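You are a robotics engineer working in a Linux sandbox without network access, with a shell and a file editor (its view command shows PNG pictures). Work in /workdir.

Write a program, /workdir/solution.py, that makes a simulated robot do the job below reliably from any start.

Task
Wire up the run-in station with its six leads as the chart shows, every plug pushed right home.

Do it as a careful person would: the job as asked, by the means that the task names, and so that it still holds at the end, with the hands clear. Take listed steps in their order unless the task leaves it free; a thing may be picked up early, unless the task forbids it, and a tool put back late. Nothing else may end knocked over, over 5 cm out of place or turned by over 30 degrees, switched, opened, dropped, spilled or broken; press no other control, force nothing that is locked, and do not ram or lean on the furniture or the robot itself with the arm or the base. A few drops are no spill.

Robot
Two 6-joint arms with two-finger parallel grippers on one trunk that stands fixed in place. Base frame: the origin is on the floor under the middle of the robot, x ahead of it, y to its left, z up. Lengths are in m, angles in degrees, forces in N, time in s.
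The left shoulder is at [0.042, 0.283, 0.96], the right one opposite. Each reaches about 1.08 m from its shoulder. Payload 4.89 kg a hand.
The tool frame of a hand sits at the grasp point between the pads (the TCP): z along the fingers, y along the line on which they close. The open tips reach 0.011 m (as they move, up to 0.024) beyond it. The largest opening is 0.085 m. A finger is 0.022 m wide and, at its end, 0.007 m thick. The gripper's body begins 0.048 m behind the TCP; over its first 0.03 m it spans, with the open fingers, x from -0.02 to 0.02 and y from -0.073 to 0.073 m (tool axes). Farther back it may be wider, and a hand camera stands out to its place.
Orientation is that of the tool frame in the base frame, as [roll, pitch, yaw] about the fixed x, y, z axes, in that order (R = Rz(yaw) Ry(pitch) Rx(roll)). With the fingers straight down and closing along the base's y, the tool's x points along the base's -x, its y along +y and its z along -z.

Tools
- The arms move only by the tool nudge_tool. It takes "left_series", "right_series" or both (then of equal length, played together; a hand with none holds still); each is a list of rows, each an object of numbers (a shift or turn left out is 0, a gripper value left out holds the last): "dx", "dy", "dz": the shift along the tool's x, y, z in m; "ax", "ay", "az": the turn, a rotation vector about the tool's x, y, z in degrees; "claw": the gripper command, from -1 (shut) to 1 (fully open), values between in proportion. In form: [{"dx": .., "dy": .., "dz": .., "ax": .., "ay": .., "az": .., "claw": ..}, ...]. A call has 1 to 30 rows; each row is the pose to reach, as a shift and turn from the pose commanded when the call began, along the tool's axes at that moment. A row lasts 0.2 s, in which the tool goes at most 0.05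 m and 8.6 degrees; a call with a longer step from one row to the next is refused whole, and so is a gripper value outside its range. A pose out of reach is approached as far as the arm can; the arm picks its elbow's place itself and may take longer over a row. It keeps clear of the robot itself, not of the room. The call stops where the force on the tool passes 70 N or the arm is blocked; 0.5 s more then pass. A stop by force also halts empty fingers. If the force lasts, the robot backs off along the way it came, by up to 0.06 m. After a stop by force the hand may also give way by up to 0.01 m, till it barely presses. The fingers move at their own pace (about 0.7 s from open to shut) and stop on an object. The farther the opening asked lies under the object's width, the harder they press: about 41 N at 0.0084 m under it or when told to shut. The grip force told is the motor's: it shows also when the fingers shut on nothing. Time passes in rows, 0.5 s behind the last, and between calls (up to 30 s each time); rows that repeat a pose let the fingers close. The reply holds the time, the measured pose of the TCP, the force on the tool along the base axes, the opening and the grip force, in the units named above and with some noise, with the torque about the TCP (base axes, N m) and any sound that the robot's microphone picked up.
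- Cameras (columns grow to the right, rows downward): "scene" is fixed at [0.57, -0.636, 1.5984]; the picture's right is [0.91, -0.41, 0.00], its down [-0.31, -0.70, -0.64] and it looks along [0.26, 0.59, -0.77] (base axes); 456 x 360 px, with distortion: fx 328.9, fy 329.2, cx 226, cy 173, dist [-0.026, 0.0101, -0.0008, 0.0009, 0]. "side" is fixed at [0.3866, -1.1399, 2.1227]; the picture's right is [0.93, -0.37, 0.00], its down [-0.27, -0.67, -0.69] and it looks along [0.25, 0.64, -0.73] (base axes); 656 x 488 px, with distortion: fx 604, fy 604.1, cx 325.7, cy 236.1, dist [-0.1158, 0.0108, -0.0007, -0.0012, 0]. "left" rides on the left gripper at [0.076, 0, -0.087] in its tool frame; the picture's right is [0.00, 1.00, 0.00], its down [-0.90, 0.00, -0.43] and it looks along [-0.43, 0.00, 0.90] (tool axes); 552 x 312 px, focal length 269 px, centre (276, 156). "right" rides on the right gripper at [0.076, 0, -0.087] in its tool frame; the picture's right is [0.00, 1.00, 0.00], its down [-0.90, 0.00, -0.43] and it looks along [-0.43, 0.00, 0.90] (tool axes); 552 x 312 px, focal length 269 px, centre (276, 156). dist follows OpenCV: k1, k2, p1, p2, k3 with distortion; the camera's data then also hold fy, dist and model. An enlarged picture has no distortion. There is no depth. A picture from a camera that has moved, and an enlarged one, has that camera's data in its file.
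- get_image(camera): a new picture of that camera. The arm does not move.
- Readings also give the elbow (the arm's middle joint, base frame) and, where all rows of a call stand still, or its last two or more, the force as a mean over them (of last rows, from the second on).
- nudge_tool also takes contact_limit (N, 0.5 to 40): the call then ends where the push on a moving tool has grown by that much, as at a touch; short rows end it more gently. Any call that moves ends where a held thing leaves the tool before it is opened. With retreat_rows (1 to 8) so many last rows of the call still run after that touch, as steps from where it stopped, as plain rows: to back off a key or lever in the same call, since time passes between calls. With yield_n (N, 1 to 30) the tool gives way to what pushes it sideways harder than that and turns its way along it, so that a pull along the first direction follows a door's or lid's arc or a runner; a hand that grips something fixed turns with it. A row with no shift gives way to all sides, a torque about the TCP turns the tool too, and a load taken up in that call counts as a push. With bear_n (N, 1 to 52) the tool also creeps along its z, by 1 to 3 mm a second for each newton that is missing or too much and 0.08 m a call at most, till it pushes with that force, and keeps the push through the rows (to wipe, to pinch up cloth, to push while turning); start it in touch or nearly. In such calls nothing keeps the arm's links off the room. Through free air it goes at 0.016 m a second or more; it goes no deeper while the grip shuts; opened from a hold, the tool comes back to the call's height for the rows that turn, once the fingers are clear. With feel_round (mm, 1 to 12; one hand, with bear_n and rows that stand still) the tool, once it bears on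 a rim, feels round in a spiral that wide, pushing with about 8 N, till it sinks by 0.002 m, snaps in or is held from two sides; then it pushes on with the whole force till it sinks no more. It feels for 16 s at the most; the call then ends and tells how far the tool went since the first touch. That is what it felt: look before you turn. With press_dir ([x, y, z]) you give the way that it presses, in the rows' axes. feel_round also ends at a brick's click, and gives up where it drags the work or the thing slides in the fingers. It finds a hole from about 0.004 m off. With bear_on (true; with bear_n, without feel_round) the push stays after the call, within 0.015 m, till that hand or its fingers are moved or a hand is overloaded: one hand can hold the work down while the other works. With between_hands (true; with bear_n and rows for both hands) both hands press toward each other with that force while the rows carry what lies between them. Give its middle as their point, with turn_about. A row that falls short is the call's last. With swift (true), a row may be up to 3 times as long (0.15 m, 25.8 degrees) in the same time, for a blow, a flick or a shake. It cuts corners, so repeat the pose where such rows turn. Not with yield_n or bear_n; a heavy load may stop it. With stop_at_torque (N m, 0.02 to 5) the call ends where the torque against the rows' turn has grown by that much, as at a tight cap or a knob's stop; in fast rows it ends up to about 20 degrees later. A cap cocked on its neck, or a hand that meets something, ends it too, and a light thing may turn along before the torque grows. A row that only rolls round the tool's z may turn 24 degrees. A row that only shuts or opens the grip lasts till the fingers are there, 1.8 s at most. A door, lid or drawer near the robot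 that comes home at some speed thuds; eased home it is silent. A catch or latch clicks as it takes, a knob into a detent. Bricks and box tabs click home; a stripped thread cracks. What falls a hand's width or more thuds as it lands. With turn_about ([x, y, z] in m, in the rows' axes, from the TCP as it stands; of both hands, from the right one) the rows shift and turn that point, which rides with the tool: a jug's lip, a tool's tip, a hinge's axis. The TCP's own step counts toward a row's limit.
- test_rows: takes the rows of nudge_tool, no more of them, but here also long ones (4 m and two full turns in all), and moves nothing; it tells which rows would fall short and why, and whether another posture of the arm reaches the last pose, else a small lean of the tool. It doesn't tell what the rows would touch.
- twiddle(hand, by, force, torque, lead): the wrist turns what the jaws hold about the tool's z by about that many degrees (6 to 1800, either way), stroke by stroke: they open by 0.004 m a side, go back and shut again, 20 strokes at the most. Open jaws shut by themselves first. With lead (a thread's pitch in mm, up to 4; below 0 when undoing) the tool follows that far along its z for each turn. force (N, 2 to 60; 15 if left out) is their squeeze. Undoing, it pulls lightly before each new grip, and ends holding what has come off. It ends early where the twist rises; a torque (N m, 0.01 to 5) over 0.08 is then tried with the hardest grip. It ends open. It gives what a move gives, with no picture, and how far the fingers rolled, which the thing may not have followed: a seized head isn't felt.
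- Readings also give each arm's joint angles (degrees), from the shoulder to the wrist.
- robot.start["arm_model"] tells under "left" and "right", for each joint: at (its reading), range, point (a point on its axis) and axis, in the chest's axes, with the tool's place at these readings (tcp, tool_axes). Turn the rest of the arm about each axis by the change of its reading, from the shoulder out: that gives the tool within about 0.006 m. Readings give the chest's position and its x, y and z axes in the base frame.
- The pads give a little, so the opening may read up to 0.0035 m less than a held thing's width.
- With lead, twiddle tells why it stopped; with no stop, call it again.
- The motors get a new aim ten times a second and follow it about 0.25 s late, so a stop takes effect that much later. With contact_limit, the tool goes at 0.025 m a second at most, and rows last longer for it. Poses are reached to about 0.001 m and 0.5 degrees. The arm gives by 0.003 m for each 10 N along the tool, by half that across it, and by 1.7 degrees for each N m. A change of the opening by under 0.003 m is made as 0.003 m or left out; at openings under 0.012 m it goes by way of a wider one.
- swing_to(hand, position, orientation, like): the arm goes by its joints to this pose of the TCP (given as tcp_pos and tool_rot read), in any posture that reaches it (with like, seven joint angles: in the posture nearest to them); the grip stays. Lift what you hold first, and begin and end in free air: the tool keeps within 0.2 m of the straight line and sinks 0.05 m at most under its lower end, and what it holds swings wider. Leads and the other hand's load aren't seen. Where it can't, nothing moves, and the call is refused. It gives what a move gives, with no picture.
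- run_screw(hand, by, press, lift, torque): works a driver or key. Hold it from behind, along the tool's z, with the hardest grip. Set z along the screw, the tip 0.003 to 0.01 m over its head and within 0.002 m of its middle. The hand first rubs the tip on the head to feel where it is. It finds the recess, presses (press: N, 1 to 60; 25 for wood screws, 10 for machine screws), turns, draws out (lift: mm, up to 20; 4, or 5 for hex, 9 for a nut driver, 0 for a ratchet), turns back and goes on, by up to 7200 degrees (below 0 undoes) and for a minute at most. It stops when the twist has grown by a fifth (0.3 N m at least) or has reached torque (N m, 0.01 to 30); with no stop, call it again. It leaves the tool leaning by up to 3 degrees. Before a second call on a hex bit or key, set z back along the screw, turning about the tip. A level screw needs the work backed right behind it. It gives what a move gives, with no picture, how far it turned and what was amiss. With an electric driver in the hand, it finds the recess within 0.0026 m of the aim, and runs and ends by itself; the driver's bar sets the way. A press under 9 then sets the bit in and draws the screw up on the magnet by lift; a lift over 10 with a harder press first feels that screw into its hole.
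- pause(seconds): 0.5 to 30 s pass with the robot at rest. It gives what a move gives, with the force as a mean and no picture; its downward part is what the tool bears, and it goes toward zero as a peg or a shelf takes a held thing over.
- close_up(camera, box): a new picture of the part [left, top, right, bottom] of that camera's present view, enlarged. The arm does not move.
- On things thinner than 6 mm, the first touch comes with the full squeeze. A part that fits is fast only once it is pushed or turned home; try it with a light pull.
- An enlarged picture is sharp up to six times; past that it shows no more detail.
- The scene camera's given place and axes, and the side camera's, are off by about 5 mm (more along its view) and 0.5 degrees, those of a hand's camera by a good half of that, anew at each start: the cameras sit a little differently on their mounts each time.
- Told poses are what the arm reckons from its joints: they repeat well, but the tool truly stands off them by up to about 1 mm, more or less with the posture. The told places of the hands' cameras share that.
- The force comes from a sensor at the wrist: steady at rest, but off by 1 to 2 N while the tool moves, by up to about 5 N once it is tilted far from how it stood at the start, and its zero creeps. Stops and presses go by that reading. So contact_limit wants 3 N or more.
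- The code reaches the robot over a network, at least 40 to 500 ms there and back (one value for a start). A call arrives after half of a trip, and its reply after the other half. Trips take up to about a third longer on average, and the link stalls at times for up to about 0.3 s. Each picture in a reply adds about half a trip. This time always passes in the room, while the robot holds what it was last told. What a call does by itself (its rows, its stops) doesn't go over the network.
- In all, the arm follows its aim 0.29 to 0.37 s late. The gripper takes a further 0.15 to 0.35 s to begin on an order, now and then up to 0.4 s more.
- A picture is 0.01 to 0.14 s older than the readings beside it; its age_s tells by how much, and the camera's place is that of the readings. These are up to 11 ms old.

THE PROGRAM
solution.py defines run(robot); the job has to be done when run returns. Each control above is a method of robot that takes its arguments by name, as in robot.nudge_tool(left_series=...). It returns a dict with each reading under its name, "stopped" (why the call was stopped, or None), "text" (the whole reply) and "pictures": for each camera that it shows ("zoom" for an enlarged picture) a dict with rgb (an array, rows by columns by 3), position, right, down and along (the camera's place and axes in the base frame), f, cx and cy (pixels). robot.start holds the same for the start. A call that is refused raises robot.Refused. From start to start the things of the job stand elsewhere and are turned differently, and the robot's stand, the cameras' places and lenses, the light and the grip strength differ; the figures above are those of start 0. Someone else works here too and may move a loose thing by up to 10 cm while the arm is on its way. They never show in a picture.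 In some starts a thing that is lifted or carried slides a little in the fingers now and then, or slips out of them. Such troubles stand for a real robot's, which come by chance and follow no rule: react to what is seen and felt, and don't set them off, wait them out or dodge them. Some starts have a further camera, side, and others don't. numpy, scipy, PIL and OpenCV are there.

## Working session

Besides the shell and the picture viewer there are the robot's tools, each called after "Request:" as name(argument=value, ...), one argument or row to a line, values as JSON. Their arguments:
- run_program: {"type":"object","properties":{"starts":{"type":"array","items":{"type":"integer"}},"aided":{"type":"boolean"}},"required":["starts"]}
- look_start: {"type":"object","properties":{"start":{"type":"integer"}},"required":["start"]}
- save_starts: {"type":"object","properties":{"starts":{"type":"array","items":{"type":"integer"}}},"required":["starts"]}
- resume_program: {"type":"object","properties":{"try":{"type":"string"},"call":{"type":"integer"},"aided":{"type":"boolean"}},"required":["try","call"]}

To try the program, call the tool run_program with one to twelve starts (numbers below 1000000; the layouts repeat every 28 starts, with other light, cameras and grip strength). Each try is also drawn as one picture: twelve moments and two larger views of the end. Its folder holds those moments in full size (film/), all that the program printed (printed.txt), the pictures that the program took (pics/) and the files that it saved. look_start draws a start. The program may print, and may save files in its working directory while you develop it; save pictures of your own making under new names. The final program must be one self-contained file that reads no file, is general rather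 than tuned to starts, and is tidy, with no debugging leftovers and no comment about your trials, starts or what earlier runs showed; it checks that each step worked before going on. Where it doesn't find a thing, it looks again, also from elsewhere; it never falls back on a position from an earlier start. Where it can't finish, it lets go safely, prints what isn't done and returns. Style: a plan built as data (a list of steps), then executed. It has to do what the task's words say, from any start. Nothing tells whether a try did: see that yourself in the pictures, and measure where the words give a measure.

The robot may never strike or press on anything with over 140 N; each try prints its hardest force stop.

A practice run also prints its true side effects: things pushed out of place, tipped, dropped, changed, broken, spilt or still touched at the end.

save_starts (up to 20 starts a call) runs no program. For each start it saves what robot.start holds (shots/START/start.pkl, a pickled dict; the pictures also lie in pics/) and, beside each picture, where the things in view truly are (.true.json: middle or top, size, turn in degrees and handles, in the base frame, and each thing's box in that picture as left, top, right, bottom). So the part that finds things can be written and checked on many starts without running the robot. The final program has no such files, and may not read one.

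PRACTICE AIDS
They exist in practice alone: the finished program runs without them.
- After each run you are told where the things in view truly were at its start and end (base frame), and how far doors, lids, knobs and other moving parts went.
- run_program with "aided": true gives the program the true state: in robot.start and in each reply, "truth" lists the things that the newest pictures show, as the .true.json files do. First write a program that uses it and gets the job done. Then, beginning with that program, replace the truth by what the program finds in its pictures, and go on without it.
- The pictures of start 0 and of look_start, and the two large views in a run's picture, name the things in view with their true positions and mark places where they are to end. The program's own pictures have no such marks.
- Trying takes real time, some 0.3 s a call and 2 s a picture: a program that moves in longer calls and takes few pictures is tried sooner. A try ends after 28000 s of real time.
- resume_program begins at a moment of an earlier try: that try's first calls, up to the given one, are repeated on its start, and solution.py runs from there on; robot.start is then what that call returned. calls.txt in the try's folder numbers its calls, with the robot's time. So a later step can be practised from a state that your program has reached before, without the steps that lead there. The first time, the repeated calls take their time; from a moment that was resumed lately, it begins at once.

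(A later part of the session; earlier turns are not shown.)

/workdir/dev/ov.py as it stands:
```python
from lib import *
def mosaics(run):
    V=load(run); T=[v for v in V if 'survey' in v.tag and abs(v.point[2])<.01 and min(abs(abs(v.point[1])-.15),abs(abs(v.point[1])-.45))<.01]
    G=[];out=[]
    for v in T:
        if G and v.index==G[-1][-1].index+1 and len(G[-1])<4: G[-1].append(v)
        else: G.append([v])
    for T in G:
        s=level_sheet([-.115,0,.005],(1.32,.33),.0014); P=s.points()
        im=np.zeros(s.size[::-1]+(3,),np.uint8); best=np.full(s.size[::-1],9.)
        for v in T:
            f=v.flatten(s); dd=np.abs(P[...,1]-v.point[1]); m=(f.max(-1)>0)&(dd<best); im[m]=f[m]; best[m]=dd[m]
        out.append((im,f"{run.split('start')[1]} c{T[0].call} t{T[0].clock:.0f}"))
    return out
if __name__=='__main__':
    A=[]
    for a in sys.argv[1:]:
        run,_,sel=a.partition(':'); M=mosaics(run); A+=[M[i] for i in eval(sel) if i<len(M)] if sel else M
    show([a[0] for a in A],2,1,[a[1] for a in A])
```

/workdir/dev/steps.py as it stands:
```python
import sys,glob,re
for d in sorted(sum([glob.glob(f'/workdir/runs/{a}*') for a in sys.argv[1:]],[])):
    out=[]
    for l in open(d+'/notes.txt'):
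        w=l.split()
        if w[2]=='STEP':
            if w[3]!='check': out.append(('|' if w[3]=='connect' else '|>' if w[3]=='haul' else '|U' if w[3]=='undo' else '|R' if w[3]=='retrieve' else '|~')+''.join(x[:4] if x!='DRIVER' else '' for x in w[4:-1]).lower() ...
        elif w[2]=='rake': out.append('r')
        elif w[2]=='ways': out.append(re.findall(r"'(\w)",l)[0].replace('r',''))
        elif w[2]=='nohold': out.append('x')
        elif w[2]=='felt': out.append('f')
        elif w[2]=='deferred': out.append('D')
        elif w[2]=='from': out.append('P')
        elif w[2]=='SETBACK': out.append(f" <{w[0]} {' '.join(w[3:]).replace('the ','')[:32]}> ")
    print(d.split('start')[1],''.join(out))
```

View /workdir/view/m.png

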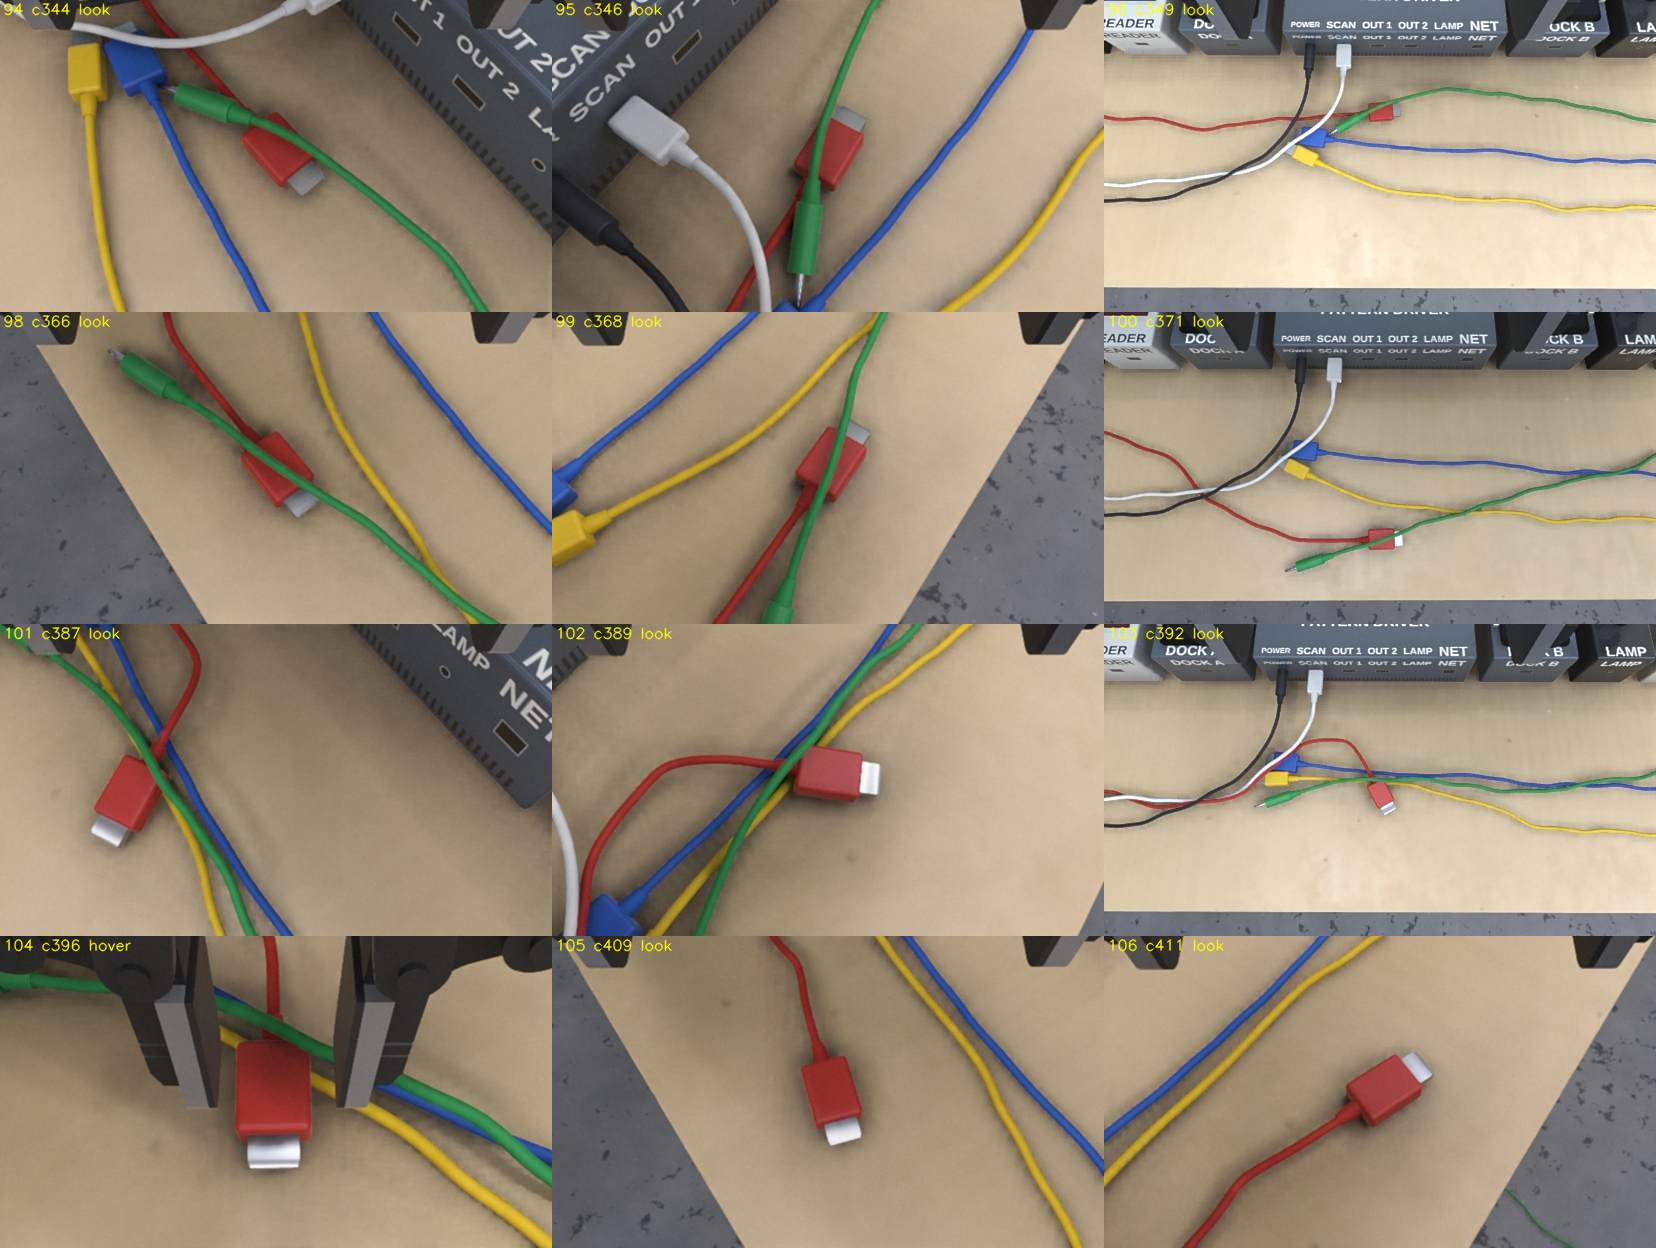

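```bash
cd /workdir/runs; sed -n '/^470 /,/^500 /p' 034_start196/moves.txt | cut -c1-210; awk '$1>=455 && $1<=500' 034_start196/notes.txt | cut -c1-200; echo; sed -n '/^104[3-4] /,/^1056 /p' 034_start202/moves.txt | cut -c1-210;  echo; sed -n '/^23[4-5] /,/^245 /p' 034_start210/moves.txt | cut -c1-210; awk '$1>=225 && $1<=270' 034_start210/notes.txt | cut -c1-200
```

```text
470 969.4 r travel<look [-130.8  -34.8  141.1] [-54.9  -0.1  -0.1] F [ 0.2 -0.2 -0.8] g 85.3 0.1
472 976.0 r travel<hover [-122.8  -55.8  105.1] [118.9  -9.8  -0.1] F [ 0.6 -0.5 -0.1] g 26.5 0.0
473 977.8 r hover<pick_up [-122.5  -55.6   55.4] [118.8  -9.8  -0.1] F [ 0.5 -0.4  0.2] g 26.5 0.1
475 979.5 r touch_down<pick_up [-120.4  -57.1   38.5] [119.3 -10.1   0.2] F [ 0.2 -0.7  0.6] g 26.5 0.0
476 982.0 r touch_down<pick_up [-120.6  -56.8   25.6] [119.3 -10.1   0.2] F [ 0.3 -1.1  1.2] g 26.5 0.1 stopped in row 9 (right hand): the force on the tool changed by as much as was asked; the 
477 983.1 r shut<pick_up [-120.6  -56.8   25.7] [119.3 -10.1   0.3] F [ 0.3 -0.7  0.4] g 26.5 0.1
478 985.3 r set_gap<shut [-120.6  -57.    26.4] [119.3 -10.5  -0.1] F [ 1.  -0.8  1.1] g 20.8 31.2
479 989.2 r carry<carry_to [-121.4  -57.2  100.1] [119.3 -10.5   0. ] F [ 0.5 -0.9 -0.7] g 20.8 31.2
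480 994.9 r carry<carry_to [-112.9   19.2   60. ] [  0.2 -10.6  -0.3] F [-0.1 -0.3 -0.7] g 20.8 31.2
482 998.9 r carry<aim [-53.6  18.4  39.9] [ -0.4 -43.7   0.6] F [-0.2 -2.5 -0.8] g 20.8 31.0
484 1000.6 r carry<insert [-38.2  19.4  39. ] [ -0.4 -43.6   0.6] F [-1.  -2.7 -2.1] g 20.8 31.1
485 1001.8 r steady_force<insert [-38.2  19.4  39.1] [ -0.4 -43.6   0.6] F [-0.9 -2.6 -1.8] g 20.8 31.0
486 1004.2 r enter<insert [-33.   19.7  40.7] [ -0.3 -43.8   0.5] F [-0.7 -2.3  0.3] g 20.8 31.3 stopped in row 9 (right hand): the force on the tool changed by as much as was asked; the 
487 1005.3 r steady_force<relax [-33.   19.7  40.6] [ -0.4 -44.    0.6] F [-1.  -2.9  2.3] g 20.8 31.1
488 1006.5 r relax<is_in [-33.   19.7  40.7] [ -0.4 -43.9   0.6] F [-0.6 -2.7  1. ] g 20.8 31.0
489 1007.6 r steady_force<relax [-33.1  19.7  40.7] [ -0.4 -43.9   0.6] F [-0.7 -2.2  1.2] g 20.8 30.9
490 1008.8 r relax<is_in [-33.1  19.7  40.7] [ -0.4 -43.9   0.6] F [-0.9 -2.7  1.2] g 20.8 30.9
491 1010.2 r is_held_by_socket<is_in [-33.1  20.   40.7] [ -0.7 -43.9   0.4] F [ 0.  -2.8 -0.6] g 20.8 30.6 stopped in row 4 (right hand): the force on the tool changed by as much as was asked; the 
492 1011.4 r is_held_by_socket<is_in [-33.2  19.7  40.6] [ -0.2 -44.    0.4] F [-0.1 -3.6  0.9] g 20.8 31.1
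493 1014.1 r press<press_home [-31.5  20.   40.5] [  0.2 -43.8   0.1] F [ 0.5 -3.1  0.4] g 20.8 30.7 stopped in row 11 (right hand): the force on the tool changed by as much as was asked; the
494 1016.6 r press<press_home [-23.7  20.3  38.9] [  0.  -42.8   0. ] F [-5.5 -2.9  1.3] g 20.8 31.0 heard: snap stops so far: 1, the hardest at 70 N stopped in row 10 (right hand): the force on the tool passed
495 1018.4 r press<press_home [-23.7  20.3  38.9] [  0.  -42.8  -0.1] F [-1.7 -2.8  1.2] g 20.8 30.8 stops so far: 1, the hardest at 70 N stopped in row 6 (right hand): the force on the tool changed by as much 
496 1019.6 r steady_force<relax [-23.7  20.3  38.9] [  0.  -42.9  -0.1] F [-0.4 -2.6  1. ] g 20.8 30.6 stops so far: 1, the hardest at 70 N
497 1021.3 r let_go<insert [-23.8  20.2  38. ] [  0.  -42.9  -0.1] F [-0.3 -2.2 -1.7] g 26.0 0.1 stops so far: 1, the hardest at 70 N
498 1023.3 r let_go<insert [-44.6  20.2 110.1] [  0.  -42.9  -0.1] F [-0.5 -2.4 -2. ] g 26.0 0.1 stops so far: 1, the hardest at 70 N
499 1026.6 r travel<look [-115.7 -451.1  328.5] [0.4 7.8 0.2] F [-0.1  0.9  0.5] g 84.8 0.2 stops so far: 1, the hardest at 70 N
501 1029.7 r travel<look [-114.9 -149.2  328. ] [-0.2  7.9 -0.1] F [-0.1 -0.1  0. ] g 84.8 0.0 stops so far: 1, the hardest at 70 N
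503 1032.8 r park<make_room [-410.  -448.1  401.6] [-0.1  0.1  0. ] F [-0.1  0.2 -0.5] g 84.8 0.0 stops so far: 1, the hardest at 70 N
504 1036.2 l travel<look [-116.9  149.8  328.4] [-0.2  8.1  0.2] F [-0.1 -0.8 -0.8] g 84.8 0.0 stops so far: 1, the hardest at 70 N
506 1039.0 l travel<look [-118.1  450.6  328.3] [ 0.2  8.1 -0.3] F [ 0.1 -0.8 -0.5] g 84.8 0.1 stops so far: 1, the hardest at 70 N
508 1041.8 l park<make_room [-407.8  549.4  398.6] [ 0.2 -0.3  0.2] F [ 0.3 -0.6 -0.4] g 84.8 0.0 stops so far: 1, the hardest at 70 N
509 1044.5 r travel<look [-134.8 -452.3  141.6] [55.1 -0.2  0.3] F [-0.2 -0.1 -0.2] g 84.8 0.1 stops so far: 1, the hardest at 70 N
511 1048.6 r travel<look [-133.6 -427.2  141. ] [-55.3  -0.3   0.1] F [ 0.   0.  -0.4] g 84.8 0.0 stops so far: 1, the hardest at 70 N
513 1052.1 r travel<look [-116.8 -439.5  328.8] [-0.1  7.9 -0.1] F [-0.1 -0.2 -0.3] g 84.8 0.0 stops so far: 1, the hardest at 70 N
515 1055.5 r travel<hover [-127.5 -443.2  103.5] [-89.2   0.1   0.1] F [0.1 0.1 0.2] g 27.2 0.1 stops so far: 1, the hardest at 70 N
516 1057.2 r hover<set_free [-127.1 -443.3   54.1] [-89.7   0.1  -0.3] F [0.4 0.  0. ] g 26.7 0.0 stops so far: 1, the hardest at 70 N
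518 1059.1 r touch_down<come_down [-127.2 -442.4   41.9] [-89.2   0.1   0.2] F [ 0.1 -0.3 -0.2] g 27.2 0.1 stops so far: 1, the hardest at 70 N
519 1061.8 r touch_down<come_down [-127.  -442.5   27.8] [-89.1   0.    0.2] F [0.2 0.  1. ] g 27.2 0.0 stops so far: 1, the hardest at 70 N stopped in row 11 (right hand): the force on the tool changed by as m
520 1062.9 r shut<take_hold [-127.  -442.4   27.9] [-89.1  -0.1   0.2] F [-0.1 -0.   0.7] g 27.2 0.5 stops so far: 1, the hardest at 70 N
521 1065.1 r set_gap<shut [-127.5 -443.1   28.2] [-89.1   0.   -0.2] F [ 0.4 -0.3  0.6] g 21.3 30.7 stops so far: 1, the hardest at 70 N
522 1068.8 r carry<carry_to [-127.5 -442.7   98.6] [-89.1   0.   -0.3] F [-0.   0.4 -0.7] g 21.3 30.0 stops so far: 1, the hardest at 70 N
523 1072.0 r carry<carry_to [ -80.  -412.9   98.7] [-89.1  -0.1   0.2] F [-0.4 -0.5 -0.3] g 21.3 31.1 stops so far: 1, the hardest at 70 N
524 1075.4 r touch_down<lay_down [ -80.1 -413.2   38. ] [-89.1  -0.1   0.2] F [-0.1 -0.5 -0.4] g 21.3 30.1 stops so far: 1, the hardest at 70 N
525 1077.7 r touch_down<lay_down [ -80.3 -413.1   28.2] [-89.1  -0.1   0.2] F [ 0.2 -0.1  0.3] g 21.3 30.8 stops so far: 1, the hardest at 70 N stopped in row 9 (right hand): the force on the tool changed by as
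526 1078.8 r lay_down<set_free [ -80.3 -413.1   28.2] [-89.1  -0.1   0.2] F [ 0.1 -0.5  0.3] g 21.3 30.8 stops so far: 1, the hardest at 70 N
527 1080.8 r let_go<lay_down [ -80.2 -413.3   29.3] [-89.1  -0.1   0.2] F [ 0.1 -0.3  0. ] g 26.0 0.4 stops so far: 1, the hardest at 70 N
528 1082.8 r let_go<lay_down [ -80.2 -412.8  108.6] [-89.1  -0.1   0.2] F [ 0.1  0.  -0.7] g 26.0 0.1 stops so far: 1, the hardest at 70 N
529 1087.5 r travel<look [ -87.6 -421.5  141.1] [55.   0.1 -0.2] F [ 0.5  0.  -0.6] g 85.3 0.1 stops so far: 1, the hardest at 70 N
531 1091.6 r travel<look [ -88.1 -404.1  141. ] [-55.    0.1   0. ] F [-0.4 -0.6 -0.1] g 85.3 0.1 stops so far: 1, the hardest at 70 N
533 1094.2 r travel<hover [ -83.  -408.5  106.1] [-70.   -9.8   0. ] F [-0.2  0.8 -0.4] g 27.2 0.0 stops so far: 1, the hardest at 70 N
534 1095.9 r hover<pick_up [ -83.4 -409.3   54.5] [-69.9 -10.3  -0.1] F [-0.1  0.7  0.2] g 27.2 0.0 stops so far: 1, the hardest at 70 N
536 1097.5 r touch_down<pick_up [ -83.2 -408.2   42. ] [-70.   -9.8   0.1] F [-0.4  0.2 -0.1] g 27.2 0.2 stops so far: 1, the hardest at 70 N
537 1100.3 r touch_down<pick_up [ -83.7 -408.    25.6] [-69.6 -10.1  -0.1] F [-0.3  0.4  0.7] g 27.2 0.1 stops so far: 1, the hardest at 70 N stopped in row 11 (right hand): the force on the tool changed by as 
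538 1101.5 r shut<pick_up [ -83.6 -408.    25.6] [-69.6 -10.1  -0.1] F [-0.1  0.6 -0.2] g 27.2 0.2 stops so far: 1, the hardest at 70 N
539 1103.4 r set_gap<shut [ -83.8 -408.1   26.7] [-69.6 -10.1  -0.1] F [-0.2  0.4  0. ] g 20.8 31.0 stops so far: 1, the hardest at 70 N
540 1107.3 r carry<carry_to [ -84.1 -407.9   99.8] [-69.6 -10.1  -0.1] F [-0.2  0.8 -0.8] g 20.8 30.6 stops so far: 1, the hardest at 70 N
541 1118.5 r carry<carry_to [-107.1 -183.7   71.3] [ -0.2 -10.1  -0.2] F [-0.2 -0.4 -0.1] g 21.3 30.6 stops so far: 1, the hardest at 70 N
543 1122.3 r carry<aim [ -50.7 -182.6   54.4] [  0.3 -10.1  -0.2] F [-0.5 -0.6 -0.4] g 21.3 31.0 stops so far: 1, the hardest at 70 N
545 1124.0 r carry<insert [ -35.4 -182.7   55.1] [  0.3 -10.1  -0.2] F [-0.4 -0.7 -0.7] g 21.3 30.9 stops so far: 1, the hardest at 70 N
546 1125.1 r steady_force<insert [ -35.4 -182.7   55.1] [  0.3 -10.1  -0.2] F [-0.3 -0.8 -0.6] g 21.3 30.5 stops so far: 1, the hardest at 70 N
547 1128.1 r enter<insert [ -26.7 -182.2   55.5] [ -0.2 -10.   -0.2] F [-0.5 -0.3 -1.5] g 21.3 30.7 stops so far: 1, the hardest at 70 N stopped in row 12 (right hand): the force on the tool changed by as much 
548 1131.2 r press<press_home [ -21.6 -182.2   55.7] [ 0.  -9.3 -0.3] F [-5.7 -0.9  1.1] g 20.8 30.7 heard: snap stops so far: 1, the hardest at 70 N stopped in row 13 (right hand): the force on the tool change
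549 1132.9 r press<press_home [ -21.9 -182.1   55.3] [ -0.2 -10.2  -0.5] F [-1.4 -0.5 -2.3] g 20.8 31.1 stops so far: 1, the hardest at 70 N stopped in row 6 (right hand): the force on the tool changed by as mu
550 1134.1 r steady_force<relax [ -21.8 -182.1   55.4] [ -0.1 -10.   -0.5] F [-0.6 -0.8 -1.2] g 20.8 30.3 stops so far: 1, the hardest at 70 N
551 1135.8 r let_go<insert [ -21.8 -182.1   55.4] [ -0.1 -10.   -0.5] F [-0.4 -0.5 -0.6] g 26.0 0.0 stops so far: 1, the hardest at 70 N
552 1137.8 r let_go<insert [ -26.5 -181.7  134.8] [ -0.1 -10.   -0.5] F [-0.2 -0.3 -1. ] g 26.0 0.0 stops so far: 1, the hardest at 70 N
553 1140.3 r travel<look [-100.7 -518.1  140.4] [54.8 -0.1  0.1] F [ 0.1  0.2 -0.1] g 85.3 0.1 stops so far: 1, the hardest at 70 N
555 1144.3 r travel<look [-100.4 -484.3  140.4] [-54.8  -0.1  -0.1] F [-0.2 -0.5 -0.2] g 85.3 0.1 stops so far: 1, the hardest at 70 N
557 1146.3 r travel<hover [ -92.7 -488.3  106.4] [-80.9 -14.8   0.3] F [-0.2  1.  -0.1] g 15.2 0.0 stops so far: 1, the hardest at 70 N
558 1148.1 r hover<pick_up [ -93.6 -488.2   55.6] [-80.8 -15.3   0.2] F [0.4 0.6 0.1] g 15.2 0.0 stops so far: 1, the hardest at 70 N
560 1149.9 r touch_down<pick_up [ -92.2 -488.2   40.9] [-80.2 -15.1  -0.3] F [-0.1  0.6 -0.2] g 15.2 0.1 stops so far: 1, the hardest at 70 N
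561 1152.4 r touch_down<pick_up [ -93.9 -488.7   26.6] [-80.2 -14.7  -0.1] F [0.3 0.3 0.7] g 15.2 0.2 stops so far: 1, the hardest at 70 N stopped in row 10 (right hand): the force on the tool changed by as muc
562 1153.6 r shut<pick_up [ -94.  -488.9   27.4] [-80.2 -14.7  -0.1] F [-0.3  0.8  0.2] g 15.2 0.0 stops so far: 1, the hardest at 70 N
563 1155.5 r set_gap<shut [ -94.  -488.9   27.5] [-80.2 -14.7  -0.1] F [-0.1  1.   0.1] g 10.7 31.1 stops so far: 1, the hardest at 70 N
564 1159.4 r carry<carry_to [ -94.1 -488.6  100.8] [-80.2 -14.7  -0.1] F [-0.   0.7 -0.8] g 10.7 30.4 stops so far: 1, the hardest at 70 N
565 1170.0 r carry<carry_to [-124.1 -279.7   71.6] [ -0.2 -15.   -0.2] F [-0.5 -0.6 -0.8] g 10.7 31.0 stops so far: 1, the hardest at 70 N
567 1174.1 r carry<aim [ -57.  -280.2   54.9] [ -0.2 -14.4  -0.1] F [-0.6 -1.  -0.2] g 10.7 30.7 stops so far: 1, the hardest at 70 N
569 1175.8 r carry<insert [ -41.7 -279.4   56.3] [  0.2 -14.9   0.4] F [-0.8 -0.3 -0.8] g 10.7 30.7 stops so far: 1, the hardest at 70 N
570 1177.0 r steady_force<insert [ -41.7 -279.4   56.2] [  0.2 -14.9   0.4] F [-0.6 -0.8 -0.8] g 10.7 31.1 stops so far: 1, the hardest at 70 N
571 1181.2 r enter<insert [ -26.2 -279.4   56. ] [  0.1 -14.2   0.1] F [-0.6 -0.6 -1.1] g 10.7 30.8 stops so far: 1, the hardest at 70 N stopped in row 18 (right hand): the force on the tool changed by as much 
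572 1184.6 r press<press_home [ -21.3 -279.4   56.2] [  0.1 -13.4   0.1] F [-1.6 -0.8  1.6] g 10.7 30.3 heard: snap stops so far: 1, the hardest at 70 N stopped in row 13 (right hand): the force on the tool cha
573 1186.5 r press<press_home [ -20.9 -279.3   56.3] [  0.  -12.5   0. ] F [-1.2 -1.2 -0.1] g 10.7 30.6 stops so far: 1, the hardest at 70 N stopped in row 7 (right hand): the force on the tool changed by as mu
574 1187.7 r steady_force<relax [ -20.9 -279.3   56.3] [  0.  -12.5   0. ] F [-0.6 -0.9 -0.6] g 10.7 31.2 stops so far: 1, the hardest at 70 N
575 1189.6 r let_go<insert [ -20.9 -279.3   56.3] [  0.  -12.5   0. ] F [-0.4 -0.6 -0.7] g 15.5 0.0 stops so far: 1, the hardest at 70 N
576 1191.6 r let_go<insert [ -27.1 -279.4  135. ] [  0.  -12.5   0. ] F [-0.7 -0.6 -0.8] g 15.5 0.1 stops so far: 1, the hardest at 70 N
577 1194.1 r travel<look [-185.6 -549.4  140.6] [55.1  0.  -0.1] F [-0.   0.3 -0.4] g 85.3 0.1 stops so far: 1, the hardest at 70 N
579 1198.2 r travel<look [-184.7 -505.5  142.1] [-54.9  -0.1   0. ] F [ 0.  -0.7 -0.2] g 85.3 0.0 stops so far: 1, the hardest at 70 N
581 1200.9 r travel<hover [-177.8 -508.8  105.6] [-91.6  -9.7   0.1] F [0.1 0.6 0.4] g 20.5 0.1 stops so far: 1, the hardest at 70 N
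582 1202.6 r hover<pick_up [-177.5 -508.6   55.3] [-91.5 -10.1  -0.1] F [ 0.1  0.6 -0.1] g 20.5 0.0 stops so far: 1, the hardest at 70 N
584 1204.2 r touch_down<pick_up [-177.3 -508.7   42.3] [-91.  -10.1  -0.1] F [-0.2  0.9  0.2] g 20.5 0.1 stops so far: 1, the hardest at 70 N
585 1207.1 r touch_down<pick_up [-177.7 -507.4   25.8] [-91.  -10.1  -0.1] F [-0.4  0.2  0.8] g 20.5 0.1 stops so far: 1, the hardest at 70 N stopped in row 12 (right hand): the force on the tool changed by as 
586 1208.3 r shut<pick_up [-177.6 -507.5   25.8] [-91.  -10.1  -0.1] F [-0.2  0.5  0.1] g 20.5 0.1 stops so far: 1, the hardest at 70 N
587 1210.2 r set_gap<shut [-177.7 -507.5   26.8] [-91.  -10.1   0. ] F [-0.2  0.5  0.8] g 14.7 30.8 stops so far: 1, the hardest at 70 N
588 1214.1 r carry<carry_to [-177.7 -507.1  100. ] [-91.  -10.1  -0.1] F [-0.4  1.  -0.5] g 14.7 30.4 stops so far: 1, the hardest at 70 N
589 1222.3 r carry<carry_to [-113.7 -372.6   70.9] [ -0.1 -10.1   0.3] F [-0.4 -0.4 -0.7] g 15.2 30.9 stops so far: 1, the hardest at 70 N
591 1226.1 r carry<aim [ -54.8 -371.2   54.4] [  0.1 -10.2  -0.6] F [-0.5 -0.7 -0.5] g 15.2 30.6 stops so far: 1, the hardest at 70 N
593 1227.8 r carry<insert [ -39.7 -372.3   54.8] [  0.  -10.2  -0.1] F [-0.4 -0.8 -0.9] g 15.2 31.0 stops so far: 1, the hardest at 70 N
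594 1228.9 r steady_force<insert [ -39.8 -372.3   54.9] [  0.  -10.2  -0.1] F [-0.1 -0.6 -1. ] g 15.2 30.8 stops so far: 1, the hardest at 70 N
595 1232.9 r enter<insert [ -25.7 -371.3   54.6] [ 0.1 -9.7 -0. ] F [ 0.9 -0.2 -0.6] g 15.2 30.4 stops so far: 1, the hardest at 70 N stopped in row 17 (right hand): the force on the tool changed by as much as 
596 1235.8 r press<press_home [ -21.5 -371.5   54.5] [ 0.1 -9.6 -0. ] F [-4.5  0.7  0.8] g 14.7 30.9 heard: snap stops so far: 1, the hardest at 70 N stopped in row 12 (right hand): the force on the tool change
597 1237.6 r press<press_home [ -21.6 -371.3   54.4] [ 0.1 -9.9 -0.5] F [-1.5  0.7  0. ] g 14.7 30.3 stops so far: 1, the hardest at 70 N stopped in row 6 (right hand): the force on the tool changed by as much 
598 1238.8 r steady_force<relax [ -21.5 -371.4   54.5] [ 0.2 -9.7 -0.3] F [-3.7  2.2  0. ] g 14.7 31.1 stops so far: 1, the hardest at 70 N
599 1239.9 r relax<press_home [ -21.6 -371.4   54.4] [ 0.2 -9.8 -0.3] F [-0.2  2.1 -0.6] g 14.7 30.6 stops so far: 1, the hardest at 70 N
600 1241.0 r steady_force<relax [ -21.6 -371.4   54.4] [ 0.2 -9.8 -0.3] F [-0.   2.2 -0.6] g 14.7 30.9 stops so far: 1, the hardest at 70 N
< truncated lines 105-272 >
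...ravel<look [  0.4 385.  158.5] [-0.   0.1 -0. ] F [-0.2 -0.7  0.2] g 85.2 0.1 stops so far: 1, the hardest at 70 N
1138 2362.0 l travel<look [-117.7  450.2  328.4] [ 0.1  7.7 -0. ] F [-0.2 -0.4 -0.7] g 85.2 0.0 stops so far: 1, the hardest at 70 N
1140 2365.1 l travel<look [-117.1  150.   329.2] [-0.   8.  -0.2] F [-0.3 -0.4 -0.1] g 85.2 0.1 stops so far: 1, the hardest at 70 N
1142 2368.2 l park<make_room [-358.2  399.9  400.3] [-0.   0.   0.3] F [ 0.1 -0.7  0.2] g 85.2 0.0 stops so far: 1, the hardest at 70 N
1143 2371.6 r travel<look [-116.5 -150.4  329.7] [-0.1  8.1 -0.1] F [-0.6  0.1  0.3] g 85.2 0.0 stops so far: 1, the hardest at 70 N
1145 2374.4 r travel<look [-116.3 -450.3  327.8] [-0.1  8.1  0.3] F [-0.2  0.7  0.4] g 85.2 0.1 stops so far: 1, the hardest at 70 N
1147 2376.9 r park<make_room [-359.1 -599.7  399.5] [-0.  -0.2  0.1] F [-0.1  0.2  0. ] g 85.2 0.1 stops so far: 1, the hardest at 70 N
1148 2379.4 l travel<look [-145.4  413.9  139.6] [55.1  0.  -0.1] F [-0.8  0.  -0.4] g 85.2 0.1 stops so far: 1, the hardest at 70 N
1150 2383.7 l travel<look [-146.3  437.2  140.3] [-55.2  -0.1  -0.2] F [-0.5 -0.3 -0.3] g 85.2 0.1 stops so far: 1, the hardest at 70 N
1152 2387.7 l travel<look [-117.5  424.4  329.7] [0.2 7.9 0.2] F [-0.1 -0.5 -0.5] g 85.2 0.0 stops so far: 1, the hardest at 70 N
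1154 2390.0 l travel<hover [-141.9  421.9  103.9] [28.6  0.   0.1] F [-0.3  0.3 -0.1] g 22.8 0.0 stops so far: 1, the hardest at 70 N
1155 2391.8 l hover<set_free [-142.9  423.8   53.7] [28.6 -0.1 -0.2] F [-0.2 -0.1  0.1] g 22.8 0.0 stops so far: 1, the hardest at 70 N
1157 2393.4 l touch_down<come_down [-143.8  421.8   47.3] [29.1  0.2  0.2] F [-0.1  0.1  0.3] g 22.8 0.0 stops so far: 1, the hardest at 70 N
1158 2396.9 l touch_down<come_down [-144.1  422.1   23.5] [29.1 -0.1 -0.2] F [-0.3 -0.5  0.6] g 22.8 0.1 stops so far: 1, the hardest at 70 N stopped in row 14 (left hand): the force on the tool changed by as m
1159 2398.2 l shut<take_hold [-144.   422.1   23.5] [29.1 -0.1 -0.2] F [-0.1 -0.3  0.2] g 22.8 0.0 stops so far: 1, the hardest at 70 N
1160 2400.2 l set_gap<shut [-144.   422.2   24.5] [29.1 -0.1 -0.2] F [-0.5 -0.5 -0.2] g 16.0 30.8 stops so far: 1, the hardest at 70 N
1161 2404.1 l carry<carry_to [-144.2  422.6   98.8] [29.1 -0.1 -0.2] F [-0.3 -0.2 -0.8] g 16.0 30.8 stops so far: 1, the hardest at 70 N
1162 2411.3 l carry<carry_to [-179.4  571.7   98.9] [89.8  0.1 -0.1] F [-0.2 -0.1 -0.2] g 16.0 31.1 stops so far: 1, the hardest at 70 N
1163 2414.7 l touch_down<lay_down [-179.9  571.9   38.2] [89.8  0.1 -0.1] F [-0.7  0.1  0. ] g 16.0 30.5 stops so far: 1, the hardest at 70 N
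1164 2417.4 l touch_down<lay_down [-179.3  572.4   24.6] [89.8  0.  -0.1] F [-0.7 -0.6  0.9] g 16.0 30.1 stops so far: 1, the hardest at 70 N stopped in row 11 (left hand): the force on the tool changed by as m
1165 2418.6 l lay_down<set_free [-179.3  572.4   24.6] [89.8  0.1 -0.1] F [-0.7 -0.6  0.4] g 16.0 30.7 stops so far: 1, the hardest at 70 N
1166 2420.6 l let_go<lay_down [-179.3  572.4   24.6] [89.8  0.1 -0.1] F [-0.5 -0.5  0.2] g 20.8 0.0 stops so far: 1, the hardest at 70 N
1167 2422.6 l let_go<lay_down [-179.7  572.4  105.2] [89.8  0.  -0.1] F [-0.4 -1.1 -0.6] g 20.8 0.0 stops so far: 1, the hardest at 70 N
1168 2426.0 l travel<look [-117.1  449.8  328.8] [0.2 7.9 0. ] F [-0.5 -0.3 -0.6] g 85.2 0.0 stops so far: 1, the hardest at 70 N
1170 2428.9 l travel<look [-116.7  149.9  328.6] [-0.1  8.   0.1] F [-0.1  0.1 -0.1] g 85.2 0.0 stops so far: 1, the hardest at 70 N
1172 2431.9 l park<make_room [-359.   400.5  399.6] [-0.2 -0.1 -0.4] F [-0.5  0.  -0.6] g 85.2 0.0 stops so far: 1, the hardest at 70 N
1173 2435.5 r travel<look [-117.3 -150.2  328.4] [-0.1  7.7 -0.2] F [-0.7 -0.3  0.3] g 85.2 0.0 stops so far: 1, the hardest at 70 N
1175 2438.4 r travel<look [-115.6 -451.1  328.7] [-0.1  8.2  0.1] F [-0.1 -0.1  0.1] g 85.2 0.1 stops so far: 1, the hardest at 70 N
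1177 2440.9 r park<make_room [-358.3 -599.8  399.6] [-0.  -0.1  0.3] F [-0.5  0.  -0.2] g 85.2 0.0 stops so far: 1, the hardest at 70 N
1178 2444.1 l travel<look [-118.8   56.5  139.1] [55.3 -0.2  0.3] F [-0.2 -0.4 -0.3] g 85.2 0.0 stops so far: 1, the hardest at 70 N
1180 2448.5 l travel<look [-119.5   77.2  140.2] [-55.1  -0.3   0. ] F [-0.1 -0.9 -0.3] g 85.2 0.0 stops so far: 1, the hardest at 70 N
1182 2451.8 l travel<hover [-118.4   73.1  106.3] [-53.3  -9.8   0. ] F [-0.3 -0.2  0.3] g 21.2 0.1 stops so far: 1, the hardest at 70 N
1183 2453.7 l hover<pick_up [-117.5   72.6   55. ] [-53.4 -10.1   0.1] F [-0.2 -0.5  0.4] g 21.2 0.0 stops so far: 1, the hardest at 70 N
1185 2455.6 l touch_down<pick_up [-117.    71.1   39.2] [-53.4 -10.1   0.1] F [-0.3  0.   0.4] g 21.2 0.0 stops so far: 1, the hardest at 70 N
1186 2458.1 l touch_down<pick_up [-117.5   71.7   25.3] [-53.4 -10.1   0.1] F [-0.1 -0.7  0.3] g 21.2 0.1 stops so far: 1, the hardest at 70 N stopped in row 9 (left hand): the force on the tool changed by as m
1187 2459.3 l shut<pick_up [-117.9   71.7   26.1] [-53.4 -10.1   0.1] F [-0.3 -0.4 -0.1] g 21.2 0.0 stops so far: 1, the hardest at 70 N
1188 2461.3 l set_gap<shut [-117.8   71.7   26.1] [-52.8  -9.7  -0.1] F [-0.  -0.1  0.3] g 16.0 30.9 stops so far: 1, the hardest at 70 N
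1189 2465.2 l carry<carry_to [-117.6   72.    99.9] [-52.8  -9.7  -0.1] F [-0.4 -0.3 -0.3] g 16.0 31.1 stops so far: 1, the hardest at 70 N
1190 2468.8 l carry<carry_to [-106.    56.8   71.8] [-0.2 -9.9 -0.4] F [-0.4 -0.4 -0.2] g 16.0 30.9 stops so far: 1, the hardest at 70 N
1192 2472.8 l carry<aim [-51.5  57.2  55.7] [ 0.3 -9.8 -0.3] F [-0.5 -0.6  0.1] g 16.0 30.7 stops so far: 1, the hardest at 70 N
1194 2474.6 l carry<insert [-35.2  57.2  56.2] [-0.2 -9.5 -0.8] F [-0.6 -0.1 -0.6] g 16.0 30.8 stops so far: 1, the hardest at 70 N
1195 2475.8 l steady_force<insert [-35.3  57.2  56.3] [-0.2 -9.5 -0.8] F [-0.4 -0.3 -0.8] g 16.0 30.8 stops so far: 1, the hardest at 70 N
1196 2478.8 l enter<insert [-26.6  56.8  55.6] [ 0.2 -9.4 -0.4] F [-0.6 -0.1 -1.2] g 16.0 30.9 stops so far: 1, the hardest at 70 N stopped in row 12 (left hand): the force on the tool changed by as much as was
1197 2482.4 l press<press_home [-20.6  56.6  55.9] [ 0.2 -8.9 -0.2] F [-1.7  0.3  2.3] g 16.0 30.5 heard: snap stops so far: 1, the hardest at 70 N stopped in row 14 (left hand): the force on the tool changed b
1198 2484.3 l press<press_home [-20.4  56.6  56.1] [ 0.1 -8.4 -0.1] F [-0.6 -0.3  0.1] g 16.0 30.5 stops so far: 1, the hardest at 70 N stopped in row 6 (left hand): the force on the tool changed by as much as 
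1199 2485.5 l steady_force<relax [-20.6  56.7  56. ] [ 0.2 -8.8 -0.3] F [-0.8 -0.3 -0.6] g 16.0 31.0 stops so far: 1, the hardest at 70 N
1200 2487.5 l let_go<insert [-19.8  56.4  55.8] [ 0.2 -8.8 -0.3] F [-0.4 -0.3  0.2] g 20.8 0.2 stops so far: 1, the hardest at 70 N
1201 2489.4 l let_go<insert [-24.3  56.6 135.1] [ 0.2 -8.9 -0.3] F [-0.4 -0.8 -0.3] g 20.8 0.0 stops so far: 1, the hardest at 70 N
1202 2492.5 l travel<look [-116.9  449.4  329.9] [-0.   8.1  0. ] F [-0.5 -0.6 -0.2] g 85.2 0.0 stops so far: 1, the hardest at 70 N
1204 2495.4 l travel<look [-116.4  149.6  328.8] [-0.   8.1  0.1] F [-0.5 -0.2 -0.5] g 85.2 0.1 stops so far: 1, the hardest at 70 N
1206 2498.4 l park<make_room [-359.3  399.9  398.9] [-0.1 -0.2  0. ] F [ 0.2 -0.5 -0.2] g 85.2 0.1 stops so far: 1, the hardest at 70 N
1207 2501.8 r travel<look [-117.3 -150.3  328.5] [-0.1  8.  -0. ] F [-0.8  0.2  0.1] g 85.2 0.1 stops so far: 1, the hardest at 70 N
1209 2504.6 r travel<look [-115.9 -449.8  329.6] [-0.1  7.9  0.1] F [-0.4 -0.5  0.3] g 85.2 0.2 stops so far: 1, the hardest at 70 N
1211 2507.2 r park<make_room [-357.7 -600.5  400.2] [0.1 0.1 0. ] F [-0.  -0.3  0. ] g 85.2 0.1 stops so far: 1, the hardest at 70 N
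1212 2509.8 l travel<look [-190.3  494.7  140. ] [55.1  0.   0.1] F [ 0.1 -0.4  0. ] g 85.2 0.1 stops so far: 1, the hardest at 70 N
1214 2514.0 l travel<look [-188.4  516.3  139.7] [-54.8  -0.1  -0.1] F [-0.2 -0.4 -0.3] g 85.2 0.1 stops so far: 1, the hardest at 70 N
1216 2519.7 l travel<hover [-181.8  497.9  106.1] [ 86.5 -10.2   0.1] F [-1.  -0.4 -0.3] g 22.0 0.0 stops so far: 1, the hardest at 70 N
1217 2521.5 l hover<pick_up [-180.9  498.    54.9] [86.4 -9.9 -0.2] F [-0.5 -0.7 -0.2] g 22.0 0.0 stops so far: 1, the hardest at 70 N
1219 2523.4 l touch_down<pick_up [-181.4  497.1   40.5] [ 86.8 -10.1   0.2] F [-0.5 -0.7 -0.5] g 22.0 0.0 stops so far: 1, the hardest at 70 N
1220 2526.2 l touch_down<pick_up [-181.8  496.4   24.9] [86.4 -9.9 -0.1] F [-0.5  0.1 -0.3] g 22.0 0.7 stops so far: 1, the hardest at 70 N stopped in row 10 (left hand): the force on the tool changed by as muc
1221 2527.3 l shut<pick_up [-181.8  496.4   25. ] [86.4 -9.9 -0.1] F [-0.2  0.  -0.6] g 22.0 0.2 stops so far: 1, the hardest at 70 N
1222 2529.3 l set_gap<shut [-181.5  496.4   26. ] [86.4 -9.9 -0.1] F [-0.4 -0.4  0. ] g 16.0 31.2 stops so far: 1, the hardest at 70 N
1223 2533.3 l carry<carry_to [-182.2  496.1   99.9] [86.4 -9.9 -0.1] F [-0.4 -0.5 -1.4] g 16.0 31.1 stops so far: 1, the hardest at 70 N
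1224 2544.3 l carry<carry_to [-106.4  285.4   71.7] [-0.1 -9.8  0.2] F [-0.3  0.3  0.3] g 16.0 30.3 stops so far: 1, the hardest at 70 N
1226 2548.3 l carry<aim [-50.1 285.   56.7] [ -0.  -10.2   0. ] F [-0.5 -0.2 -0.2] g 16.0 31.0 stops so far: 1, the hardest at 70 N
1228 2550.1 l carry<insert [-36.1 285.   56.1] [-0.  -9.6 -0.2] F [-0.5 -0.3 -0.5] g 16.0 30.6 stops so far: 1, the hardest at 70 N
1229 2551.2 l steady_force<insert [-36.2 285.   56.2] [-0.  -9.6 -0.2] F [-0.6 -0.2 -0.4] g 16.0 31.3 stops so far: 1, the hardest at 70 N
1230 2555.0 l enter<insert [-23.3 285.   56. ] [-0.1 -9.4 -0. ] F [-11.9   0.2  -0.7] g 16.0 31.4 heard: snap stops so far: 1, the hardest at 70 N
1231 2556.4 l press<press_home [-23.3 285.1  55.9] [-0.  -9.5 -0.2] F [-2.5 -0.1 -0.9] g 16.0 30.7 stops so far: 1, the hardest at 70 N stopped in row 4 (left hand): the force on the tool changed by as much as 
1232 2557.6 l steady_force<relax [-23.4 284.8  55.8] [ 0.3 -9.7  0.1] F [-2.7  0.6 -2.7] g 16.0 30.9 stops so far: 1, the hardest at 70 N
1233 2558.8 l relax<press_home [-23.4 284.9  55.7] [ 0.2 -9.8 -0. ] F [-0.4 -0.1 -3.6] g 16.0 31.0 stops so far: 1, the hardest at 70 N
1234 2560.0 l steady_force<relax [-23.4 284.9  55.8] [ 0.2 -9.8 -0. ] F [-0.5 -0.2 -4. ] g 16.0 30.7 stops so far: 1, the hardest at 70 N
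1235 2561.2 l relax<press_home [-23.5 284.9  55.7] [  0.2 -10.   -0. ] F [-0.5 -0.2 -1.1] g 16.0 31.1 stops so far: 1, the hardest at 70 N
1236 2563.2 l let_go<insert [-23.5 284.9  55.7] [  0.2 -10.   -0. ] F [-0.  -0.4 -0.9] g 20.8 0.1 stops so far: 1, the hardest at 70 N
1237 2565.2 l let_go<insert [-28.3 285.1 135.2] [  0.2 -10.   -0. ] F [-0.6 -0.4 -0.4] g 20.8 0.0 stops so far: 1, the hardest at 70 N
1238 2568.0 l park<make_room [-359.1  398.7  399.5] [ 0.3 -0.2  0.3] F [-0.7 -0.5 -0.3] g 20.8 0.0 stops so far: 1, the hardest at 70 N
1239 2571.2 r travel<look [   2.2 -371.5  157.8] [ 0.2  0.2 -0.2] F [-0.3  0.1 -0.2] g 85.2 0.0 stops so far: 1, the hardest at 70 N
1241 2573.2 r travel<look [ -21.5 -280.4  181.8] [ -0.1 -10.4   0.1] F [-0.5  0.3 -0.1] g 85.2 0.0 stops so far: 1, the hardest at 70 N
1243 2576.0 r travel<look [   2.3 -183.9  158.4] [-0.1  0.1  0. ] F [-0.7 -0.3 -0.1] g 85.2 0.1 stops so far: 1, the hardest at 70 N
1245 2578.0 r travel<look [  2.  -94.9 158.7] [-0.1  0.1  0. ] F [-0.8 -0.2  0.2] g 85.2 0.0 stops so far: 1, the hardest at 70 N
1247 2583.1 r park<make_room [-356.6 -600.4  399. ] [-0.1  0.1  0. ] F [-0.1  0.4  0.2] g 85.2 0.0 stops so far: 1, the hardest at 70 N
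1248 2586.9 l travel<look [ -1.6 -59.7 159.4] [-0.1  0.2  0. ] F [-0.1 -0.1 -0.3] g 85.2 0.0 stops so far: 1, the hardest at 70 N
1250 2588.6 l travel<look [  2.5  19.3 159.1] [-0.1  0.1 -0.2] F [0.5 0.1 0.5] g 85.2 0.1 stops so far: 1, the hardest at 70 N
1252 2590.4 l travel<look [  1.7 -19.3 157.9] [-0.2 -0.4  0.1] F [-0.2  0.  -0.5] g 85.2 0.0 stops so far: 1, the hardest at 70 N
1254 2592.3 l travel<look [  1.6  57.2 158.7] [ 0.4  0.2 -0.1] F [-0.5 -0.4 -0.1] g 85.2 0.1 stops so far: 1, the hardest at 70 N
1256 2593.9 l travel<look [  0.6  95.1 158.3] [-0.2  0.2 -0.2] F [ 0.   0.  -0.5] g 85.2 0.1 stops so far: 1, the hardest at 70 N
1258 2595.8 l travel<look [  2.1 182.6 159.1] [ 0.3 -0.5  0.2] F [-0.4 -0.7  0.1] g 85.2 0.1 stops so far: 1, the hardest at 70 N
1260 2597.8 l travel<look [  1.6 285.3 158.1] [-0.2  0.2 -0. ] F [-0.1  0.  -0.4] g 85.2 0.1 stops so far: 1, the hardest at 70 N
1262 2599.7 l travel<look [  0.5 384.6 158.7] [-0.2  0.2 -0. ] F [-0.4 -0.6 -0.8] g 85.2 0.0 stops so far: 1, the hardest at 70 N
1264 2602.9 l park<attempt [-359.1  399.5  398. ] [ 0.3 -0.6  0. ] F [-0.  -0.2  0.1] g 85.2 0.0 stops so far: 1, the hardest at 70 N

235 579.2 r travel<look [-116.5  -25.7  329.6] [-0.2  7.8  0. ] F [ 0.2  1.1 -0.7] g 85.3 0.0
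237 582.3 r travel<rake [-57.9 -25.5 108.2] [ 0.1 -7.8 -0. ] F [-0.6  0.3 -0.3] g 0.0 25.9
238 587.7 r rake<set_free [-15.9 -24.8  49. ] [ 0.1 -8.1  0.2] F [-0.9 -0.1 -0.5] g 0.0 25.8
239 588.9 r touch_down<rake [-17.3 -25.4  44.9] [ 0.1 -8.1  0.2] F [-0.2 -0.5 -0.3] g 0.0 25.7
240 591.2 r touch_down<rake [-16.8 -25.1  36.5] [-0.4 -7.7 -0.1] F [-0.7 -0.4  0.4] g 0.0 25.4 stopped in row 7 (right hand): the force on the tool changed by as much as was asked; the 
241 593.5 r rake<set_free [-29.3 -25.8  36.6] [-0.4 -7.6 -0.1] F [-0.9  0.4  1.7] g 0.0 22.2 stops so far: 1, the hardest at 70 N stopped in row 8 (right hand): the force on the tool passed its limit at 70 N (t
242 595.5 r rake<set_free [-49.4 -26.  116.2] [-0.4 -7.7 -0.1] F [-0.2 -0.  -1.2] g 0.0 25.6 stops so far: 1, the hardest at 70 N
243 598.2 r travel<look [-83.7 -36.3 142.9] [54.9 -0.2  0. ] F [ 0.1  0.4 -0.7] g 85.3 0.1 stops so far: 1, the hardest at 70 N
245 603.2 r travel<look [-45.7 -11.5 140.1] [-55.   -0.1  -0.1] F [-0.9  0.2 -0.5] g 85.3 0.0 stops so far: 1, the hardest at 70 N
230 v66 survey black [[-180, 576, 6, 90], [-149, 47, 6, -82]]
230 v66 survey white [[-136, 578, 4, 98], [-122, 52, 4, -105]]
230 v66 survey blue [[-27, -25, 6, 82], [-90, -548, 6, -90]]
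230 v66 survey red [[-89, 547, 6, 90], [-100, 20, 6, -90]]
230 v66 survey green [[-10, -64, 5, 68], [-135, -577, 5, -90]]
230 v66 survey yellow [[-193, -45, 6, 90], [-181, -573, 6, -90]]
230 v66 STEP draw_out DRIVER OUT 1 565.4
234 v68 examined blue [-27.1 -25.5   6.8] [84.9 -0.4 -9.2] True 0.15
236 v69 ways [(45, 'rake'), (50, 'rake')]
240 v69 rake blue 11.7 [-16.8 -25.5  24.8]
246 v71 examined blue [-38.5 -24.2   8. ] [91.8  0.1 -8.7] True 0.15
248 v72 ways [(51, 'rake'), (56, 'rake')]
252 v72 rake blue 0.9 [-16.8 -24.2  24.8]
258 v74 examined blue [-77.6 -34.2   7.2] [119.2   2.2  -5.1] True 0.14
258 v74 STEP draw_out DRIVER LAMP 634.2
262 v76 examined green [-11.2 -64.9   6.2] [68.5 -1.  -0. ] True 0.08
264 v77 ways [(50, 'rake'), (100, 'rake'), (114, 'cable'), (191, 'cable'), (218, 'cable')]
268 v77 rake green 4.7 [-16.8 -96.6  24.8]
```

```bash
cd /workdir/runs; awk '$1>=1044 && $1<=1053' 034_start202/moves.txt | cut -c1-170; awk '$1>=1030 && $1<=1056' 034_start202/notes.txt | cut -c1-170; cd ../dev; python steps.py 034_start202; grep SETBACK ../runs/034_start202/notes.txt; python ov.py 034_start202
```

```text
1045 2180.9 l travel<take_hold [-168.4  428.2  108.3] [ 69.5   0.2 -27.9] F [-0.3  0.2  0.6] g 14.8 0.0
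1046 2182.4 l take_hold<set_free [-169.7  428.3   56.9] [ 69.8  -0.1 -28.3] F [-0.7 -0.2  0.1] g 14.8 0.1
1047 2184.0 l touch_down<come_down [-169.5  428.5   39.4] [ 69.8  -0.1 -28.2] F [-0.1  0.1  0.8] g 14.8 0.1
1048 2186.4 l touch_down<come_down [-169.3  428.7   27. ] [ 69.3  -0.1 -27.7] F [-0.1 -0.2  1.2] g 14.8 0.0 stopped in row 9 (left hand): the force on the tool changed by
1049 2187.6 l shut<take_hold [-169.5  428.8   26.8] [ 69.3  -0.1 -27.7] F [-1.3 -0.1  4.9] g 14.8 0.1
1050 2188.8 l set_gap<shut [-169.6  428.4   26.9] [ 69.2  -0.1 -27.8] F [-2.7 -1.3  5.5] g 0.0 20.8 stops so far: 1, the hardest at 70 N stopped in row 1 (left hand): the
1051 2190.4 l let_go<shut [-169.7  428.6   28.8] [ 69.2  -0.1 -27.8] F [-0.3  0.1  0.8] g 14.8 0.1 stops so far: 1, the hardest at 70 N
1052 2192.4 l let_go<shut [-183.2  434.   105.4] [ 69.3  -0.1 -27.8] F [-0.2 -0.2  0.2] g 14.8 0.1 stops so far: 1, the hardest at 70 N
1053 2194.2 l travel<look [-158.6  437.7  145.1] [55.  -0.2  0. ] F [-0.3 -0.2 -0.5] g 84.8 0.0 stops so far: 1, the hardest at 70 N
1031 v246 closed 7.2 31.2
1031 v246 move aside white [-129.7  463.9    7.9] [-155.   450.     4.5] 76.0 roll -37
1042 v248 examined white [-150.9  449.4    8.8] [69.6 -4.2 37.9] True 0.21
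1042 v248 crowding 0.0 0.0 0.3
1044 v249 ways [(27, 'neck'), (37, 'neck'), (46, 'cable'), (47, 'body'), (47, 'body')]
1048 v249 touch -0.8 2.0
1050 v249 closed 0.0 20.8
1052 v249 nohold False
1056 v251 examined white [-145.6  449.1    8.3] [68.  -3.9 36.9] True 0.21
1056 v251 crowding 0.0 0.0 -0.1
202 |>netwb|>lampb|>dockbb|>poweunb|>readb|>dockab|~out1*r|~lamp*|~out2*|powe*b|scan*D|out2*D|scan*c|out2*b <346 red lead slipped out of fingers> |out2*|>netwb <414 yellow lead slipped out of finge> |>netwb|>lampb|>dockbb|net*bxbxc|lamp*D|out1*b|lamp*|dockb|lamp|netw|docka|readnnxnnxb <867 white plug stays entangled> |poweun|readnnxbnnx <988 white plug stays entangled> |readbnnxcn <1090 white plug stays entangled> |Uscan*|>readb|scan*|read
346 v97 SETBACK the red lead slipped out of the fingers
414 v114 SETBACK the yellow lead slipped out of the fingers
867 v210 SETBACK the white plug stays entangled
988 v235 SETBACK the white plug stays entangled
1090 v255 SETBACK the white plug stays entangled
```

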